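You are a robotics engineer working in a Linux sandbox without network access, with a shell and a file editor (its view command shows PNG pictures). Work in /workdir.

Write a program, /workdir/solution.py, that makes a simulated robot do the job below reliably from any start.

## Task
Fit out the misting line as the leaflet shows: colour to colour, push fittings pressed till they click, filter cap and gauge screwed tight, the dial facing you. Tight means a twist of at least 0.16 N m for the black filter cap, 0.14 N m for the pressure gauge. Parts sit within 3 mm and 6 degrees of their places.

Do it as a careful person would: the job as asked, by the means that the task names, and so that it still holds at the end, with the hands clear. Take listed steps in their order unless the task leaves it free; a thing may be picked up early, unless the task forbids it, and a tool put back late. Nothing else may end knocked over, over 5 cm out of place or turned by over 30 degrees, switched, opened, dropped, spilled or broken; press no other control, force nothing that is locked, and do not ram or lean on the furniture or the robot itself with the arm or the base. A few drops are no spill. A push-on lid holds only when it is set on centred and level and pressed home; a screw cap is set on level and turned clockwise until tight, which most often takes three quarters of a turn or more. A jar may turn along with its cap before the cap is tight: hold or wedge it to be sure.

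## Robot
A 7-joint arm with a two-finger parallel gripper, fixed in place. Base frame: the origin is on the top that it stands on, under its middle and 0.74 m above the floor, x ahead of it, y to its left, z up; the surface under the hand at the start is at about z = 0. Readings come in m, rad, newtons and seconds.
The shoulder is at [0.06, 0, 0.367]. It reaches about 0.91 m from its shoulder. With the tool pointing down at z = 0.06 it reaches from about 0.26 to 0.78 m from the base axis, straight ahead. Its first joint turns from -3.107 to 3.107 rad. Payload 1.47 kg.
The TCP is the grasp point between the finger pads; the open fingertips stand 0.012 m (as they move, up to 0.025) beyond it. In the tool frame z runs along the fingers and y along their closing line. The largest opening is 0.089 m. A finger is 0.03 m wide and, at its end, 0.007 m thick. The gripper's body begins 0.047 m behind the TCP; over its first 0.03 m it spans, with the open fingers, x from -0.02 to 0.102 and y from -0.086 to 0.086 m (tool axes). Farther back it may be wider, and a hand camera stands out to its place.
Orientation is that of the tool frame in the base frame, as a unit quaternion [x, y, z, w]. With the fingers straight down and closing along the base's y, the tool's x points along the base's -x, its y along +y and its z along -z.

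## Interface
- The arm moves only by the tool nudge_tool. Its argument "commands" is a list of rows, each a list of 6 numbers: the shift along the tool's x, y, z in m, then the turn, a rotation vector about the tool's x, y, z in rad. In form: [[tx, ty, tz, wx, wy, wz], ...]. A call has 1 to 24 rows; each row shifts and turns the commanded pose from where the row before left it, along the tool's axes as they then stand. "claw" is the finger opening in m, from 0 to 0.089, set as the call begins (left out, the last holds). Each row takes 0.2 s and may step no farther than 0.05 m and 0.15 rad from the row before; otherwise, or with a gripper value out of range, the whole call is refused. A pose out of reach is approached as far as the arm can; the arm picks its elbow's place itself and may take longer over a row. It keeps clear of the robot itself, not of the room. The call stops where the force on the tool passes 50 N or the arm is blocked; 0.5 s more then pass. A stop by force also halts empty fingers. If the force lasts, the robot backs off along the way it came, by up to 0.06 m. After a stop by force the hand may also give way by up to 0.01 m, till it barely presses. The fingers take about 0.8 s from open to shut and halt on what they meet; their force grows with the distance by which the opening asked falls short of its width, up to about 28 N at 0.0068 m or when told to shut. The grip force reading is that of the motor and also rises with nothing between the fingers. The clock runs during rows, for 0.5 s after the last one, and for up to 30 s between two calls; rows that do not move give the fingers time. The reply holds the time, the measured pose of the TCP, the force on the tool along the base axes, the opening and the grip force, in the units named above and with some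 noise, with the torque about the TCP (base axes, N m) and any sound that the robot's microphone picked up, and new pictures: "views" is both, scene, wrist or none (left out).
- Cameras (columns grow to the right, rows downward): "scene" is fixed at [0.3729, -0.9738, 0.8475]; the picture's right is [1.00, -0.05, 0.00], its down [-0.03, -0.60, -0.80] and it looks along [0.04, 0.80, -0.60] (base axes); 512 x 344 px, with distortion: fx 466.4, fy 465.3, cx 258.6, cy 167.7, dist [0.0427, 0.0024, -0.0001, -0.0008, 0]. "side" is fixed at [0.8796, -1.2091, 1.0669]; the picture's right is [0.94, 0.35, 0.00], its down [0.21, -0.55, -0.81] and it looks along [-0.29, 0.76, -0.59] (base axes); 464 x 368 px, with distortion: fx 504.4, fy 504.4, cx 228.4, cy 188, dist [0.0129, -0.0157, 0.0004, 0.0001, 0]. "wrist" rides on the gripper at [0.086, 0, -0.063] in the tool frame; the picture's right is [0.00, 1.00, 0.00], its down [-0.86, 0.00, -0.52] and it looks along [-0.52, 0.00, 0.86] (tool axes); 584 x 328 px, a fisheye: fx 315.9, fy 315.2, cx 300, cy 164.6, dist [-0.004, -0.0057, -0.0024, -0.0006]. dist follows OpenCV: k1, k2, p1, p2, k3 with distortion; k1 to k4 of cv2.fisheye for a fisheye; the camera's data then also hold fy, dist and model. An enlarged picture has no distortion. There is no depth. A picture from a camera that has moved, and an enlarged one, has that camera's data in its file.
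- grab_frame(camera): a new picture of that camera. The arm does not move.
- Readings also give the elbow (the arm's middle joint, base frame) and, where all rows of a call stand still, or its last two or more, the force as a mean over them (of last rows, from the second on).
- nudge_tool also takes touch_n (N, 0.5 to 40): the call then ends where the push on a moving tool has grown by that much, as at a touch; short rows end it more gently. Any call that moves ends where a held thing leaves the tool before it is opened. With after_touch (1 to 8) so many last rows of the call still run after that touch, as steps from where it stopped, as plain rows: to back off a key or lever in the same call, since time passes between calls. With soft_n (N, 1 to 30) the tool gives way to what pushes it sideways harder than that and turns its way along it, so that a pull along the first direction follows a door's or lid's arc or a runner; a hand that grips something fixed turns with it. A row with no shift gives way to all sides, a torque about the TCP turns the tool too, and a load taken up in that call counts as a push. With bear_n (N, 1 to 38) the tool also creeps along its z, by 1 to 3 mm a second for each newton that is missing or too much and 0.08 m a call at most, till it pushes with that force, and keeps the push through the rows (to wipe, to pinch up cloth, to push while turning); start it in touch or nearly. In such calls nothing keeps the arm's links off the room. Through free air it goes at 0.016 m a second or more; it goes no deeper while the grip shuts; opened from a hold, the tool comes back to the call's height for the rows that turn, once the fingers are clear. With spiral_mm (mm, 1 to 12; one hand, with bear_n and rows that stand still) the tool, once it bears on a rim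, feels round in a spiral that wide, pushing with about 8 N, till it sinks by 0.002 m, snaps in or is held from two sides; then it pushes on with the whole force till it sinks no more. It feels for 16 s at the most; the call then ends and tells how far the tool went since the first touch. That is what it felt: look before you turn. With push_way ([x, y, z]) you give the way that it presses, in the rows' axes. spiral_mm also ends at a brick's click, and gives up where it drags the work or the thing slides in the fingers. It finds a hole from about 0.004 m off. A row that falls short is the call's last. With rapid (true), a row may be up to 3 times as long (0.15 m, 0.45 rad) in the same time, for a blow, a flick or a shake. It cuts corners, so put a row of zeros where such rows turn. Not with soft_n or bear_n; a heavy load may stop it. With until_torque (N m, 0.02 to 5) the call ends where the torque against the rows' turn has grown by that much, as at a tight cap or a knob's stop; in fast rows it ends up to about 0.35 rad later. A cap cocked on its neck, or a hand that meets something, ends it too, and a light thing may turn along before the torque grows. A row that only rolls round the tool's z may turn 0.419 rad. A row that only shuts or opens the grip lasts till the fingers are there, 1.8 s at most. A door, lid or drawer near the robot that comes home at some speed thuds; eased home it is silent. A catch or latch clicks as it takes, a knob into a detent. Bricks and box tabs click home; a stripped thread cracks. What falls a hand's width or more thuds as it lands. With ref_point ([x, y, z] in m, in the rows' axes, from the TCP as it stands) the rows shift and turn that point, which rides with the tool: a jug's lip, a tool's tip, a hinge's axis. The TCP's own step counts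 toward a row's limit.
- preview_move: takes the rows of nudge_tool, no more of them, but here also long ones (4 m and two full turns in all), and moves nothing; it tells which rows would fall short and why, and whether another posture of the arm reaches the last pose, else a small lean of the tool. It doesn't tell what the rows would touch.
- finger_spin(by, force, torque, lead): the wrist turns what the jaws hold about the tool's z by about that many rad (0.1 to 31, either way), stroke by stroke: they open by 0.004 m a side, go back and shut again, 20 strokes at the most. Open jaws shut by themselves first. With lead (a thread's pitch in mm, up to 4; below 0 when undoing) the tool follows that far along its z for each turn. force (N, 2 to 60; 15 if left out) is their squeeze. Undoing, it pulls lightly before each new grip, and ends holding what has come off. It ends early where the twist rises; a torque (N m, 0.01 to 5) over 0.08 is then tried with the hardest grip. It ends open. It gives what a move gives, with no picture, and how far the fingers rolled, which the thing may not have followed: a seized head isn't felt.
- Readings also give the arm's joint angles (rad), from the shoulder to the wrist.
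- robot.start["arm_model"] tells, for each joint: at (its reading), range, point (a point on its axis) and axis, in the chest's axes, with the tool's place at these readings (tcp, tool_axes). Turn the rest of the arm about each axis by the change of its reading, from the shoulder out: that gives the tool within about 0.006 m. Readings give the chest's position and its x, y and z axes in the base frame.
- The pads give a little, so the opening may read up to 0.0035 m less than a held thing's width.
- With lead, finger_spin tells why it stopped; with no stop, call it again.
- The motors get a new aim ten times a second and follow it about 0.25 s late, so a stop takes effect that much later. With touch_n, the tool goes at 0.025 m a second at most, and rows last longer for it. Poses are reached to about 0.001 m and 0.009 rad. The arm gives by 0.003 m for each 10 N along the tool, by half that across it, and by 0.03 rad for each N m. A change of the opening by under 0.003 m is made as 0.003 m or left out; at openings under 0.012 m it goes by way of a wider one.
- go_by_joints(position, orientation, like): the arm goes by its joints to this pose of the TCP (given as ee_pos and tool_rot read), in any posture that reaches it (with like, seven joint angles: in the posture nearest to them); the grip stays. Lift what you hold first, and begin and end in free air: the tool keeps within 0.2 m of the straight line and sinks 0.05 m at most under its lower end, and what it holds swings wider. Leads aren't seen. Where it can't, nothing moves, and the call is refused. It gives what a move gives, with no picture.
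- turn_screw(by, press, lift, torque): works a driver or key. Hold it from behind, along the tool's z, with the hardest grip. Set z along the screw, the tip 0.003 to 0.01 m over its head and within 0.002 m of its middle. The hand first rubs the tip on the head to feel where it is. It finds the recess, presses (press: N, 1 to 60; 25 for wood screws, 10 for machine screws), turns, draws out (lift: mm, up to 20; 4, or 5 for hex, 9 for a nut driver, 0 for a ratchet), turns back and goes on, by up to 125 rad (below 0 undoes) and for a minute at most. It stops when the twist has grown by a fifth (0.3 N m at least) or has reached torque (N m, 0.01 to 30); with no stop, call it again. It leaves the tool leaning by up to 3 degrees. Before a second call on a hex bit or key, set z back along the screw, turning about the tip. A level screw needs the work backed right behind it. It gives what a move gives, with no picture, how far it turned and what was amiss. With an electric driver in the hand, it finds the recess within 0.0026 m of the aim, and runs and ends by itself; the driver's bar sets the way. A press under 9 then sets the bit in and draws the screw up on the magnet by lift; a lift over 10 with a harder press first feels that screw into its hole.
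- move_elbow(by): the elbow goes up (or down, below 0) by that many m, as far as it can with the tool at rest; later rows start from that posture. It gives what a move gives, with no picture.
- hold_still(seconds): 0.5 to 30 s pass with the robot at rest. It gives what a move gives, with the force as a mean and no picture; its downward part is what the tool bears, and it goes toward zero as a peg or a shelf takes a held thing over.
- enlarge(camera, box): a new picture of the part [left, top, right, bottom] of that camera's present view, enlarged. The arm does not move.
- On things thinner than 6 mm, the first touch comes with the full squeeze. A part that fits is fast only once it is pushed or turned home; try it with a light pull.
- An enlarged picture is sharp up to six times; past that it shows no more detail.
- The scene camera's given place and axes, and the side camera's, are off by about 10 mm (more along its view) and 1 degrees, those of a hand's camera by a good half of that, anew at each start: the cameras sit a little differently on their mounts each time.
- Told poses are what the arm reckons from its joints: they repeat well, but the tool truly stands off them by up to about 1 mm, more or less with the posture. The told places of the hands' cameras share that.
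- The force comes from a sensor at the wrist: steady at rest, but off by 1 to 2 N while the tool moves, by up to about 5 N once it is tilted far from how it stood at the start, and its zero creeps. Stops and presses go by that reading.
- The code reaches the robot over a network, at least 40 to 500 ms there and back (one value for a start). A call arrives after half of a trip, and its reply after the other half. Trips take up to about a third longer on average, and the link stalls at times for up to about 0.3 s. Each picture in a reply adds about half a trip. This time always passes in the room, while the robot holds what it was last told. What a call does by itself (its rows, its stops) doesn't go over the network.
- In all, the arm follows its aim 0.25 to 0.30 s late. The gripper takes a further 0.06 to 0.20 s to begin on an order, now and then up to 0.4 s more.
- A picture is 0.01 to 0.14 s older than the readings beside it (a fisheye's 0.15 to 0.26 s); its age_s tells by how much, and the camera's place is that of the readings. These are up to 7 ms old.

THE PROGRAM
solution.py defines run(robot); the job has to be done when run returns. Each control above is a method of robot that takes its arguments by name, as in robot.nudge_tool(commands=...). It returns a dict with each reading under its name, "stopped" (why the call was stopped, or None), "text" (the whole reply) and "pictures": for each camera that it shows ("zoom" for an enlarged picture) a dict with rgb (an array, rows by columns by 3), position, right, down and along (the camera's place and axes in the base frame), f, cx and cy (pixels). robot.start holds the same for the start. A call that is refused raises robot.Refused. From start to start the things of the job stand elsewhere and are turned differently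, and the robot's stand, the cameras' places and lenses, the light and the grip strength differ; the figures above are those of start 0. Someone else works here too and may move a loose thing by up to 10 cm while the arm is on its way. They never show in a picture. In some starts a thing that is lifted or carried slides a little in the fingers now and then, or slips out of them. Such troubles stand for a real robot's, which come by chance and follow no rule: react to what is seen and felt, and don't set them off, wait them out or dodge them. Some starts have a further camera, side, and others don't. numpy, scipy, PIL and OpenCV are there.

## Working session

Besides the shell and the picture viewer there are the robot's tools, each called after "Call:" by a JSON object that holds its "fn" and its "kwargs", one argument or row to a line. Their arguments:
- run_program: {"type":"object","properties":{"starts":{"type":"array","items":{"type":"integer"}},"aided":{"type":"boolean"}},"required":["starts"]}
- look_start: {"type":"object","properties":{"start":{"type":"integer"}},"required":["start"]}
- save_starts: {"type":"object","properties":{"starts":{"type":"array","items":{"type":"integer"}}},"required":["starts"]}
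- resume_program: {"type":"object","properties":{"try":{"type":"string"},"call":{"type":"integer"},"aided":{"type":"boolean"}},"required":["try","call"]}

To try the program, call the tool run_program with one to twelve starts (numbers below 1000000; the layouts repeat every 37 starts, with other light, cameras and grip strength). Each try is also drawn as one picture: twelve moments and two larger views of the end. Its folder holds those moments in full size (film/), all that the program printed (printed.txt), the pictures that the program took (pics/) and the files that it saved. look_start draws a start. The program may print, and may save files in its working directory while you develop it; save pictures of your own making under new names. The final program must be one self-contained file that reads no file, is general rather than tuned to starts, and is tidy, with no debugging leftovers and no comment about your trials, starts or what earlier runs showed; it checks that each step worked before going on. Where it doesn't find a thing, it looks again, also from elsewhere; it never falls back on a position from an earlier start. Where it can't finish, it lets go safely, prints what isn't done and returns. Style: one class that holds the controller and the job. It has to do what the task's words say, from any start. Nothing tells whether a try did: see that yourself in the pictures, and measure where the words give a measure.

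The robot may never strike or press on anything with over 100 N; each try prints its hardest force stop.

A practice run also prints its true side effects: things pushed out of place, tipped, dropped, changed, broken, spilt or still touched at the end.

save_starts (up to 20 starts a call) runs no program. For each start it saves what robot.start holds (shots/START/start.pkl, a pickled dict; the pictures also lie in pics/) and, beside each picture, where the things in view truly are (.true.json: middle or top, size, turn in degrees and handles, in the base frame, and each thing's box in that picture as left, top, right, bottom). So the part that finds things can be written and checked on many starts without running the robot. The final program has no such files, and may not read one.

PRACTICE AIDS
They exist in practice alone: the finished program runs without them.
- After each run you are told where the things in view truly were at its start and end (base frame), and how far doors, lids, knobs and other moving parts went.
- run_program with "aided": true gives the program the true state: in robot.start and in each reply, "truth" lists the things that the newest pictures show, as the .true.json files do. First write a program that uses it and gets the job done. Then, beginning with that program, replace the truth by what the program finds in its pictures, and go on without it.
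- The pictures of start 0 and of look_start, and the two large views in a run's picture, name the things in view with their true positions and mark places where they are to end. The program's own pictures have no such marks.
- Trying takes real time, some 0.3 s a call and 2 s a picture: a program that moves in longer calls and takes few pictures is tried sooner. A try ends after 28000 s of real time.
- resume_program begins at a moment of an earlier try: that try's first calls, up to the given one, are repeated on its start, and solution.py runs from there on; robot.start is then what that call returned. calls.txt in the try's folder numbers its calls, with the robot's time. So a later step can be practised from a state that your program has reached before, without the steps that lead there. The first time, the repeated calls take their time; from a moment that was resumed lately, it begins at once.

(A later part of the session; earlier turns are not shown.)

```bash
cd /workdir && sed -n 1,560p core.py
```

```text
"""Fit out the misting line in the order of the leaflet.

Every thing is modelled as a few turned or box-shaped solids. The models serve to
measure poses in enlarged wrist pictures and to keep the arm clear of the bench.
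Poses are 4 x 4 matrices in the base frame, lengths are metres unless marked mm.
"""
import itertools
from contextlib import suppress
from functools import lru_cache
from types import SimpleNamespace

import cv2
import numpy as np
from scipy.spatial import ConvexHull
from scipy.spatial.transform import Rotation

MM = 0.001
EAST, NORTH, UP = np.eye(3)


# ---------------------------------------------------------------- poses

def unit(v):
    return v / np.maximum(np.linalg.norm(v, axis=-1, keepdims=True), 1e-12)


def pose(rot=np.eye(3), pos=(0, 0, 0)):
    out = np.eye(4)
    out[:3, :3], out[:3, 3] = rot, pos
    return out


def shift(*pos):
    return pose(pos=np.ravel(pos))


def turn(rotvec):
    return pose(Rotation.from_rotvec(rotvec).as_matrix())


def screw(step):
    """The pose of three shifts and a rotation vector."""
    return shift(step[:3]) @ turn(step[3:])


def inverse(frame):
    return pose(frame[:3, :3].T, -frame[:3, 3] @ frame[:3, :3])


def carry(frame, points):
    return np.asarray(points) @ frame[:3, :3].T + frame[:3, 3]


def carry_each(frames, points):
    return points @ frames[:, :3, :3].transpose(0, 2, 1) + frames[:, None, :3, 3]


def level_pose(x, y, angle):
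    return shift(x, y, 0) @ turn(angle * UP)


def about(point, rotvec):
    """The motion that turns space about a point."""
    return shift(point) @ turn(rotvec) @ shift(-np.asarray(point))


def twist(frame):
    """The inverse of screw."""
    return np.r_[frame[:3, 3], Rotation.from_matrix(frame[:3, :3]).as_rotvec()]


def differ(first, second, length, angle):
    """Whether two poses lie more than a length or an angle apart."""
    step = twist(inverse(first) @ second)
    return np.linalg.norm(step[:3]) > length or np.linalg.norm(step[3:]) > angle


def aimed(z, x_hint, pos=(0, 0, 0)):
    """A pose with the given z axis and its x axis as near to x_hint as can be."""
    z = unit(np.asarray(z, float))
    x = x_hint - z * (z @ x_hint)
    x = unit(x if np.linalg.norm(x) > 1e-6 else np.cross(z, np.roll(x_hint, 1)))
    return pose(np.c_[x, np.cross(z, x), z], pos)


def heading(angle):
    return np.array([np.cos(angle), np.sin(angle), 0])


def bearing(v):
    return np.arctan2(v[1], v[0])


def angle_between(a, b):
    return np.arccos(np.clip(a @ b, -1, 1))


def wrap(angle):
    return (angle + np.pi) % (2 * np.pi) - np.pi


def ramp(value, low, high):
    return np.clip((value - low) / (high - low), 0, 1)


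def spaced(low, high, step):
    """The middles of equal pieces of an interval, none longer than step."""
    count = max(1, int(np.ceil(abs(high - low) / step)))
    return low + (high - low) * (np.arange(count) + 0.5) / count


# ---------------------------------------------------------------- solids

CELL = 0.2 * MM


def lathe(profile, frame=np.eye(4), step=2.0):
    """A turned solid. Rows: height and radius in mm, paint of the band that follows."""
    section = np.array([row[:2] for row in profile], float) * MM
    low, high, radius = section[:, 0].min(), section[:, 0].max(), section[:, 1].max()
    corner = np.array([low, -radius]) - 6 * MM
    size = np.ceil((np.array([high, radius]) + 6 * MM - corner) / CELL).astype(int)
    inside = np.zeros(size, np.uint8)
    for side in (1, -1):
        polygon = ((section * [1, side] - corner) / CELL)[:, ::-1]
        cv2.fillPoly(inside, [np.round(polygon * 16).astype(np.int32)], 1, shift=4)
    field = cv2.distanceTransform(1 - inside, cv2.DIST_L2, 5) - cv2.distanceTransform(inside, cv2.DIST_L2, 5)

    def circle(height, r, pitch):
        angles = spaced(0, 2 * np.pi, min(0.5, pitch * MM / max(r, 1e-4)))
        out = np.c_[np.cos(angles), np.sin(angles), 0 * angles]
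        return out * r + height * UP, out

    edges, skin = [], []
    for i, (height, r) in enumerate(section):
        if r > 0:
            points, out = circle(height, r, step)
            edges.append(np.c_[points, np.cross(UP, out)])
        if i + 1 < len(section):
            run = section[i + 1] - section[i]
            along = unit(run)
            for t in spaced(0, 1, 1.3 * step * MM / np.linalg.norm(run)):
                points, out = circle(*(section[i] + t * run), 1.3 * step)
                paint = np.full(len(points), PAINTS.index(profile[i][2]))
                skin.append(np.c_[points, out * along[0] - UP * along[1], paint])
    return bounded(SimpleNamespace(frame=frame, section=section, corner=corner, field=field * CELL, step=step * MM,
                                   middle=(low + high) / 2 * UP, half=np.array([radius, radius, (high - low) / 2]),
                                   edges=np.vstack(edges), skin=np.vstack(skin)))


def block(low, high, paint="any", frame=np.eye(4), step=10.0):
    """A box between two corners given in mm."""
    low, high = np.minimum(low, high) * MM, np.maximum(low, high) * MM
    edges, skin = [], []
    for axis in range(3):
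        others = [(axis + 1) % 3, (axis + 2) % 3]
        for a, b in itertools.product(*[(low[k], high[k]) for k in others]):
            edges += [np.r_[np.roll([t, a, b], axis), np.eye(3)[axis]]
                      for t in spaced(low[axis], high[axis], step * MM)]
        grid = list(itertools.product(*[spaced(low[k], high[k], step * MM) for k in others]))
        for level, sign in ((low[axis], -1), (high[axis], 1)):
            skin += [np.r_[np.roll([level, a, b], axis), sign * np.eye(3)[axis], PAINTS.index(paint)] for a, b in grid]
    return bounded(SimpleNamespace(frame=frame, section=None, middle=(low + high) / 2, half=(high - low) / 2,
                                   edges=np.array(edges), skin=np.array(skin)))


def placed(shape, frame):
    """A shape, which is a list of solids, moved to a pose."""
    return [bounded(SimpleNamespace(**{**vars(solid), "frame": frame @ solid.frame})) for solid in shape]


def bounded(solid):
    """The solid with the corners of its bounding box in the frame that it is placed in."""
    middle, extent = carry(solid.frame, solid.middle), abs(solid.frame[:3, :3]) @ solid.half
    solid.bounds = np.array([middle - extent, middle + extent])
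    return solid


def distance(shape, points, reach=0.1):
    """Signed distance of points from a shape, exact enough up to reach."""
    flat = points.reshape(-1, 3)
    nearest, columns = np.full(len(flat), reach), flat.T.copy()
    bounds = np.reshape([solid.bounds for solid in shape], (-1, 2, 3)) + [[-reach], [reach]]
    for index in np.flatnonzero(((bounds[:, 0] < columns.max(1)) & (bounds[:, 1] > columns.min(1))).all(1)):
        solid, (low, high) = shape[index], bounds[index]
        near = np.flatnonzero((columns[2] < high[2]) & (columns[0] > low[0]) & (columns[0] < high[0])
                              & (columns[1] > low[1]) & (columns[1] < high[1]) & (columns[2] > low[2]))
        if not len(near):
            continue
        local = (flat[near] - solid.frame[:3, 3]) @ solid.frame[:3, :3]
        over = abs(local - solid.middle) - solid.half
        if solid.section is None:
            gap = np.linalg.norm(np.maximum(over, 0), axis=1) + np.minimum(over.max(1), 0)
        else:
            radial = np.hypot(local[:, 0], local[:, 1])
            cell = np.round((np.c_[local[:, 2], radial] - solid.corner) / CELL).astype(int)
            cell = np.clip(cell, 0, np.array(solid.field.shape) - 1)
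            hull = np.hypot(np.maximum(radial - solid.half[0], 0), np.maximum(over[:, 2], 0))
            gap = solid.field[cell[:, 0], cell[:, 1]]
            gap = np.where(hull > 0, np.maximum(gap, hull), gap)
        nearest[near] = np.minimum(nearest[near], gap)
    return nearest.reshape(points.shape[:-1])


# A line of sight is probed finely where it leaves a thing, and again where it passes the hand.
SIGHT_STEPS = np.cumsum(np.minimum(0.7 * 1.15 ** np.arange(36), 9)) * MM
HAND_STEPS = np.arange(50, 135, 7) * MM


def in_sight(points, eye, screens):
    """Which points can be seen from eye past the screening solids."""
    if not len(points):
        return np.zeros(0, bool)
    rays = eye - points
    length = np.linalg.norm(rays, axis=1)[:, None]
    steps = np.minimum(SIGHT_STEPS, length - 0.03) / length
    if length.min() > SIGHT_STEPS[-1]:
        steps = np.c_[steps, 1 - HAND_STEPS / length]
    return distance(screens, points[:, None] + rays[:, None] * steps[..., None], MM).min(1) > -0.35 * MM


def outline(shape, eye, screens=()):
    """Points and tangents of the shape's edges and limbs that can be seen from eye."""
    rows = []
    for solid in shape:
        found = [solid.edges]
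        if solid.section is not None:
            local = carry(inverse(solid.frame), eye)
            for (z0, r0), (z1, r1) in zip(solid.section, solid.section[1:]):
                if z1 - z0 < 1.5 * MM:
                    continue
                cosine = (r0 + (r1 - r0) / (z1 - z0) * (local[2] - z0)) / max(np.hypot(*local[:2]), 1e-9)
                for side in (1, -1) if abs(cosine) < 1 else ():
                    out = heading(bearing(local) + side * np.arccos(cosine))
                    first, last = out * r0 + z0 * UP, out * r1 + z1 * UP
                    t = spaced(0, 1, 0.7 * solid.step / (z1 - z0))[:, None]
                    found.append(np.c_[first + t * (last - first), np.tile(unit(last - first), (len(t), 1))])
        found = np.vstack(found)
        rows.append(np.c_[carry(solid.frame, found[:, :3]), found[:, 3:] @ solid.frame[:3, :3].T])
    rows = np.vstack(rows)
    rows = rows[in_sight(rows[:, :3], eye, list(shape) + list(screens))]
    return rows[:, :3], rows[:, 3:]


def surface(shape, eye, screens=(), most=400):
    """Points, paints and apparent areas of the shape's faces that can be seen from eye."""
    rows = np.vstack([np.c_[carry(s.frame, s.skin[:, :3]), s.skin[:, 3:6] @ s.frame[:3, :3].T, s.skin[:, 6]]
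                      for s in shape])
    facing = (unit(eye - rows[:, :3]) * rows[:, 3:6]).sum(1)
    keep = np.flatnonzero((facing > 0.15) & (rows[:, 6] != PAINTS.index("any")))
    keep = keep[np.unique(np.linspace(0, len(keep) - 1, most).astype(int))] if len(keep) else keep
    keep = keep[in_sight(rows[keep, :3], eye, list(shape) + list(screens))]
    return rows[keep, :3], rows[keep, 6].astype(int), facing[keep]


def hull_points(shape):
    return np.vstack([carry(s.frame, np.vstack([s.skin[:, :3], s.edges[:, :3]])) for s in shape])


# ---------------------------------------------------------------- the things

PAINTS = ("any", "blue", "yellow", "green", "red", "orange", "brass", "black", "grey", "white")
COLOURS, RISER_LENGTHS = ("blue", "yellow", "green"), (74, 94, 114)
ALONG_X = turn(np.pi / 2 * NORTH)


def riser(c, length):
    top = length - 11
    return [lathe([(0, 0, c), (0, 5, c), (1, 6, c), (13, 6, c), (13, 9, c), (18, 9, c), (19, 8, c), (19, 7, c),
                   (top - 5, 7, c), (top - 4, 8.5, c), (top - 1, 8.5, c), (top, 7.5, c), (top, 5, c),
                   (length - 1, 5, c), (length, 4, c), (length, 0, c)])]


def valve(c):
    k = "black"
    return [lathe([(10, 0, k), (10, 5.3, k), (1.2, 5.3, k), (0, 6.5, k), (0, 10.5, k), (11.5, 10.5, c), (11.5, 11, c),
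                   (13.5, 13, c), (26, 13, c), (28, 11, c), (28, 4, k), (36, 4, k), (37, 3, k), (37, 0, k)])]


def nozzle(c):
    w = "white"
    return [lathe([(10, 0, "any"), (10, 4.3, "any"), (1.2, 4.3, c), (0, 5.5, c), (0, 9, c), (16, 9, c), (21, 3, c),
                   (21, 1.5, "any"), (26, 1.5, w), (26, 2, w), (29, 7.5, w), (31, 7.5, w), (31, 0, w)], step=1.5)]


def port(paint, top):
    return [lathe([(top - 15, 0, "any"), (top - 15, 11.5, paint), (top, 11.5, paint), (top, 7.5, paint),
                   (top - 1.2, 6.3, "any"), (top - 13, 6.3, "any"), (top - 13, 0, "any")], step=1.5)]


SHAPES = {
    "screen": [lathe([(0, 0, "orange"), (0, 14, "orange"), (1, 15, "orange"), (9, 15, "orange"), (9, 14.2, "grey"),
                      (57, 14.2, "orange"), (57, 15, "orange"), (65, 15, "orange"), (66, 14, "orange"),
                      (66, 0, "orange")], step=2.5)],
    "cap": [lathe([(27, 0, "black"), (27, 24, "black"), (0, 24, "black"), (0, 28, "black"), (27.7, 28, "black"),
                   (31, 28, "black"), (32, 27, "black"), (32, 0, "black")], step=3)],
    "gauge": [lathe([(0, 0, "brass"), (0, 5, "brass"), (1, 6, "brass"), (12, 6, "brass"), (12, 8.8, "brass"),
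                     (20, 8.8, "brass"), (20, 5, "brass"), (27, 5, "brass"), (27, 0, "brass")], step=1.5),
              lathe([(-9, 0, "white"), (-9, 19.7, "black"), (-7, 22, "black"), (7, 22, "black"), (9, 20, "black"),
                     (9, 0, "black")], shift(0, 0, 48 * MM) @ ALONG_X, 2.5)],
    "knob": [lathe([(12, 0, "any"), (12, 4.8, "any"), (1.2, 4.8, "red"), (0, 6, "red"), (0, 11, "red"),
                    (13.5, 11, "red"), (13.5, 18.2, "red"), (23, 18.2, "red"), (25, 16, "red"), (25, 0, "red")])],
    "bung": [lathe([(0, 0, "white"), (0, 5, "white"), (1, 6, "white"), (12, 6, "white"), (12, 10, "white"),
                    (13, 11, "white"), (25, 11, "white"), (26, 10, "white"), (26, 0, "white")], step=1.5)],
}
for colour, length in zip(COLOURS, RISER_LENGTHS):
    SHAPES.update({colour + " riser": riser(colour, length), colour + " valve": valve(colour),
                   colour + " nozzle": nozzle(colour)})

# The line's frame: origin on the bench under the blue port, x towards the bung, y towards the leaflet.
BOWL_X, TAP_X, GAUGE_X, BUNG_X, PORT_PITCH, PORT_TOP = -195, -130, -65, 160, 55, 66
PORTS = {"bowl": BOWL_X, "tap": TAP_X, "brass port": GAUGE_X, "blue port": 0, "yellow port": PORT_PITCH,
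         "green port": 2 * PORT_PITCH, "grey port": BUNG_X}
SHAPES.update({paint + " port": port(paint, PORT_TOP) for paint in COLOURS + ("brass", "grey")})
SHAPES["tap"] = [lathe([(17, 0, "any"), (17, 15, "brass"), (57, 15, "brass"), (58, 14, "brass"), (58, 4.5, "brass"),
                        (68, 4.5, "brass"), (69, 3.5, "brass"), (69, 0, "brass")], step=1.5)]
SHAPES["bowl"] = [lathe([(12, 0, "any"), (12, 28, "grey"), (63, 28, "grey"), (63, 23.5, "grey"), (75, 23.5, "grey"),
                         (75, 17.5, "grey"), (73, 15.5, "any"), (22, 15.5, "any"), (22, 0, "any")])]


def rod(x0, x1, radius, paint):
    return lathe([(x0, 0, paint), (x0, radius, paint), (x1, radius, paint), (x1, 0, paint)],
                 shift(0, 0, 32 * MM) @ ALONG_X, 5)


PIPE = [rod(-172, 176, 13.5, "grey"), rod(176, 190, 16, "black"), rod(-257, -222, 9, "brass")]
CLAMPS = [solid for x in (-97, 27.5, 135) for solid in (rod(x - 5, x + 5, 16, "black"),
                                                      block((x - 5, -19, 12), (x + 5, 19, 34), "black"))]
BOARD = [block((-250, -42, 0), (195, 42, 12), step=20)]

# The leaflet's frame: origin at the middle of its foot, y towards its back.
SHEET = turn(-0.47 * EAST)
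LEAFLET = [block((-212, -2, 0), (212, 40, 299), frame=SHEET, step=20), block((-212, 40, 0), (212, 195, 70), step=50)]
HOLDER, HOLDER_FLOOR = [block((-70, -28, 0), (150, 28, 22))], 9 * MM
# Kept clear, in the line's frame: the bung's stand past the bowl and the wall behind the leaflet.
SURROUNDS = [block((-357, -57, 0), (-303, -3, 21)), block((-1500, 470, 0), (1500, 600, 1500), step=500)]


def part(x, seat, rest, rim, base, paint, bands, lead=0, snaps=True):
    """A part's place on the line, in mm: its foot when home, when set in by hand and when it meets its base.

    bands are where it is pinched (low, high, radius, cost); lead is the pitch of its thread, if it has one.
    """
    return SimpleNamespace(seat=shift(x * MM, 0, seat * MM), rest=(rest - seat) * MM, travel=(rim - seat) * MM,
                           base=base, paint=paint, bands=bands, lead=lead * MM, snaps=snaps and not lead)


PARTS = {
    "screen": part(BOWL_X, 22, 22, 75, "bowl", "orange", [(57, 65, 15, 0)], snaps=False),
    "cap": part(BOWL_X, 63, 72, 88, "bowl", "black", [(8, 31, 28.5, 0)], 3),
    "gauge": part(GAUGE_X, 54, 58, PORT_TOP, "brass port", "black", [(48, 48, 22, 0), (12, 20, 8.8, 1)], 1.33),
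    "knob": part(TAP_X, 58, 59, 69, "tap", "red", [(13.5, 23, 18.5, 0)]),
    "bung": part(BUNG_X, 54, 55, PORT_TOP, "grey port", "white", [(13, 25, 11.3, 0)]),
}
LINES = [(c, i * PORT_PITCH, n, PORT_TOP - 13 + n) for i, (c, n) in enumerate(zip(COLOURS, RISER_LENGTHS))]
PARTS.update({c + " riser": part(x, top - n, top - n + 1, PORT_TOP, c + " port", c, [(n - 40, n - 17, 7, 0)])
              for c, x, n, top in LINES})
PARTS.update({c + " valve": part(x, top - 11, top - 10, top, c + " riser", c, [(13.5, 26, 13, 0)])
              for c, x, n, top in LINES})
PARTS.update({c + " nozzle": part(x, top + 17, top + 19, top + 26, c + " valve", c, [(0, 16, 9, 0)])
              for c, x, n, top in LINES})


def middle_of(name):
    return SHAPES[name][-1].bounds.mean(0)


def length_of(name):
    return SHAPES[name][-1].bounds[1, 2]


def centre_of(name, frame):
    return carry(frame, length_of(name) / 2 * UP)


def top_of(name, frame):
    return carry(frame, length_of(name) * UP)


def lowest(name, frame):
    return carry(frame, hull_points(SHAPES[name]))[:, 2].min()


def rest_slopes(name):
    """The angles of a turned part's axis over the floor when it lies on a flank."""
    section = SHAPES[name][0].section
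    corners = section[ConvexHull(section).vertices]
    slopes = {0.0}
    for first, last in zip(corners, np.roll(corners, -1, 0)):
        run = (last - first) * np.sign(last - first)[0]
        feet = sorted(([first, last] - np.array([length_of(name) / 2, 0])) @ unit(run))
        if run[0] > 5 * MM and min(first[1], last[1]) > 0 and feet[0] < 3 * MM and feet[1] > -3 * MM:
            slopes.add(round(bearing(run), 1) and bearing(run))
    return slopes


@lru_cache(None)
def rest_poses(name):
    """The ways in which a part can rest on the bench, with its middle over the origin."""
    slopes = [0] if name == "gauge" else rest_slopes(name)
    turns = [aimed(heading(angle) + np.tan(slope) * UP, UP)
             for slope in slopes for angle in spaced(0, 2 * np.pi, 0.011 / length_of(name))]
    if name == "gauge":
        turns += [rot @ turn(np.pi * UP) for rot in turns]
    elif "riser" not in name:
        turns += [np.eye(4)] + ([] if name == "screen" else [turn(np.pi * EAST)])
    frames = [rot @ shift(-middle_of(name)) for rot in turns]
    frames = [shift(0, 0, -lowest(name, frame)) @ frame for frame in frames]
    return frames + ([shift(0, 0, HOLDER_FLOOR)] if "riser" in name else [])


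def in_holder(name, frame):
    return "riser" in name and frame[2, 2] > 0.9 and frame[2, 3] > HOLDER_FLOOR / 2


TILTS = np.array(list(itertools.product(np.linspace(-0.42, 0.42, 13), np.linspace(-0.42, 0.42, 13), [0])))


def settled(name, frame, steps):
    """The pose that a part takes when it is let down, from a rest pose, onto the bench and low boxes on it."""
    def lifts(frames):
        points = carry_each(frames, hull_points(SHAPES[name])[::3])
        ground = [step.bounds[1, 2] * (distance([step], points * [1, 1, 0] + MM * UP, MM) < 0) for step in steps]
        return (np.max(ground, axis=0) - points[..., 2]).max(1)

    if in_holder(name, frame) or lifts(frame[None])[0] < MM:
        return frame
    frames = np.array([about(centre_of(name, frame), tilt) @ frame for tilt in TILTS])
    heights = lifts(frames)
    best = np.argmin(heights + 2 * MM * np.linalg.norm(TILTS, axis=1))
    return shift(0, 0, heights[best]) @ frames[best]


# ---------------------------------------------------------------- pictures

WOOD = np.array([1.0, 0.82, 0.65])


def told_frame(picture):
    rot = Rotation.from_matrix(np.c_[picture["right"], picture["down"], picture["along"]]).as_matrix()
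    return pose(rot, picture["position"])


def make_view(picture, correction=np.eye(4), balance=1):
    """A picture with its corrected camera pose; balance is the gain that makes the bench look like WOOD."""
    told = told_frame(picture)
    return SimpleNamespace(told=told, frame=told @ correction, rgb=np.asarray(picture["rgb"], np.float32),
                           focal=np.array([picture["f"], picture.get("fy", picture["f"])]),
                           centre=np.array([picture["cx"], picture["cy"]]), balance=balance, cache={},
                           fisheye=picture["dist"] if picture.get("model") == "fisheye" else None)


def project(view, points):
    local = (points - view.frame[:3, 3]) @ view.frame[:3, :3]
    if view.fisheye is None:
        flat = local[..., :2] / np.maximum(local[..., 2:], 1e-3)
    else:
        angle = np.arctan2(np.hypot(local[..., :1], local[..., 1:2]), local[..., 2:])
        flat = unit(local[..., :2]) * angle * np.polyval([*view.fisheye[::-1], 1], angle ** 2)
    return flat * view.focal + view.centre


def on_level(view, pixels, height):
    """Where the rays through pixels meet a level plane."""
    flat = (np.asarray(pixels, float) - view.centre) / view.focal
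    if view.fisheye is not None:
        angle = bent = np.linalg.norm(flat, axis=-1, keepdims=True)
        for _ in range(5):
            angle = bent / np.polyval([*view.fisheye[::-1], 1], angle ** 2)
        flat = unit(flat) * np.tan(angle)
    rays = np.concatenate([flat, np.ones_like(flat[..., :1])], -1) @ view.frame[:3, :3].T
    return view.frame[:3, 3] + rays * (height - view.frame[2, 3]) / np.minimum(rays[..., 2:], -1e-3)


def framed(view, pixels, border=3):
    return ((pixels >= border) & (pixels < np.array(view.rgb.shape[1::-1]) - border)).all(-1)


def pixels_per_metre(view, point):
    return view.focal[0] / np.linalg.norm(point - view.frame[:3, 3])


def sample(image, pixels):
    pixels = pixels.astype(np.float32)
    return cv2.remap(image, pixels[..., 0], pixels[..., 1], cv2.INTER_LINEAR, borderMode=cv2.BORDER_REPLICATE)


def blurred(view, sigma):
    sigma = 2 ** (round(2 * np.log2(max(sigma, 1))) / 2)
    if sigma not in view.cache:
        view.cache[sigma] = cv2.GaussianBlur(view.rgb, (0, 0), sigma)
    return view.cache[sigma]


def white_balance(images):
    """Gains from the bench, the commonest warm colour in the pictures."""
    rgb = np.vstack([image[::4, ::4].reshape(-1, 3) for image in images])
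    warm = rgb[(rgb[:, 0] > 60) & (rgb[:, 0] < 235) & (rgb[:, 0] > 1.2 * rgb[:, 2])]
    if len(warm) < 0.1 * len(rgb):
        warm = rgb[rgb[:, 0] > 30]
    gain = WOOD / np.median(warm / warm[:, :1], axis=0)
    return (gain / gain.mean()).astype(np.float32)


def paint_maps(view):
    """For each of PAINTS, how well each pixel agrees with it, from 0 to 1."""
    if "paints" not in view.cache:
        raw = blurred(view, 1)
        kept = ramp(raw.max(2, keepdims=True), 255, 240)
        hue, sat, value = cv2.split(cv2.cvtColor(raw * (1 + kept * (view.balance - 1)), cv2.COLOR_RGB2HSV))
        sat = sat * value / (value + 6)
        bench = value[(abs(hue - 30) < 15) & (sat > 0.15) & (sat < 0.55)]
        light = value / (np.median(bench) if bench.size > 0.03 * value.size else 140)

        def hues(low, high, soft):
            return ramp(abs((hue - (low + high) / 2 + 180) % 360 - 180), (high - low) / 2 + soft, (high - low) / 2)

        warm = hues(10, 50, 25)
        plain = warm * ramp(sat, 0.26, 0.13) + (1 - warm) * ramp(sat, 0.42, 0.28)
        maps = dict(
            any=np.ones_like(hue),
            blue=hues(200, 232, 12) * ramp(sat, 0.25, 0.42),
            yellow=hues(42, 66, 6) * np.maximum(ramp(sat, 0.35, 0.52), ramp(hue, 45, 52) * ramp(sat, 0.22, 0.35)),
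            green=hues(105, 155, 20) * ramp(sat, 0.15, 0.3),
            red=hues(-15, 7, 6) * ramp(sat, 0.25, 0.42),
            orange=hues(14, 25, 5) * ramp(sat, 0.42, 0.58),
            brass=hues(33, 58, 6) * ramp(sat, 0.45, 0.62),
            black=np.maximum(plain * np.interp(light, (0.6, 0.9, 1.3, 1.7), (1, 0.55, 0.45, 0)),
                             ramp(light, 0.25, 0.15)),
            grey=np.maximum(plain, 0.6 * ramp(sat, 0.35, 0.25)) * ramp(light, 0.15, 0.3),
            white=plain * ramp(light, 0.5, 0.9))
        view.cache["paints"] = np.stack([maps[paint] for paint in PAINTS]).astype(np.float32)
    return view.cache["paints"]


def edge_normals(view, points, tangents):
    pixels = project(view, points)
    along = unit(project(view, points + 1e-5 * tangents) - pixels)
    return pixels, along[:, ::-1] * [1, -1]


def match_edges(view, points, tangents, reach):
    """For model edge points, the nearby picture edge: its pixel, the edge normal and a weight."""
    pixels, normals = edge_normals(view, points, tangents)
    pitch = max(0.5, reach * pixels_per_metre(view, points.mean(0)) / 10)
    offsets = np.arange(-17, 18) * pitch
    line = pixels[:, None] + normals[:, None] * offsets[:, None]
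    image, sideways = blurred(view, 0.8 * pitch), 2 * max(pitch, 1) * (normals[:, ::-1] * [1, -1])[:, None]
    profile = sum(sample(image, line + k * sideways) for k in (-1, 0, 1)) / 3
    slope = np.linalg.norm(profile[:, 2:] - profile[:, :-2], axis=2) / min(pitch, 1)
    peak = (slope[:, 1:-1] > slope[:, :-2]) & (slope[:, 1:-1] >= slope[:, 2:])
    strength = slope[:, 1:-1] ** 2 / (slope[:, 1:-1] ** 2 + 12 ** 2)
    merit = peak * strength * slope[:, 1:-1] ** 0.3 * np.exp(-0.5 * (offsets[2:-2] / (7 * pitch)) ** 2)
    rows, best = np.arange(len(points)), merit.argmax(1)
    before, at, after = (slope[rows, best + k] for k in range(3))
    crest = np.clip(0.5 * (before - after) / np.minimum(before - 2 * at + after, -1e-6), -1, 1)
    offset = offsets[best + 2] + pitch * crest
    weight = (peak * strength)[rows, best] * framed(view, pixels)
    return pixels + normals * offset[:, None], normals, weight
```

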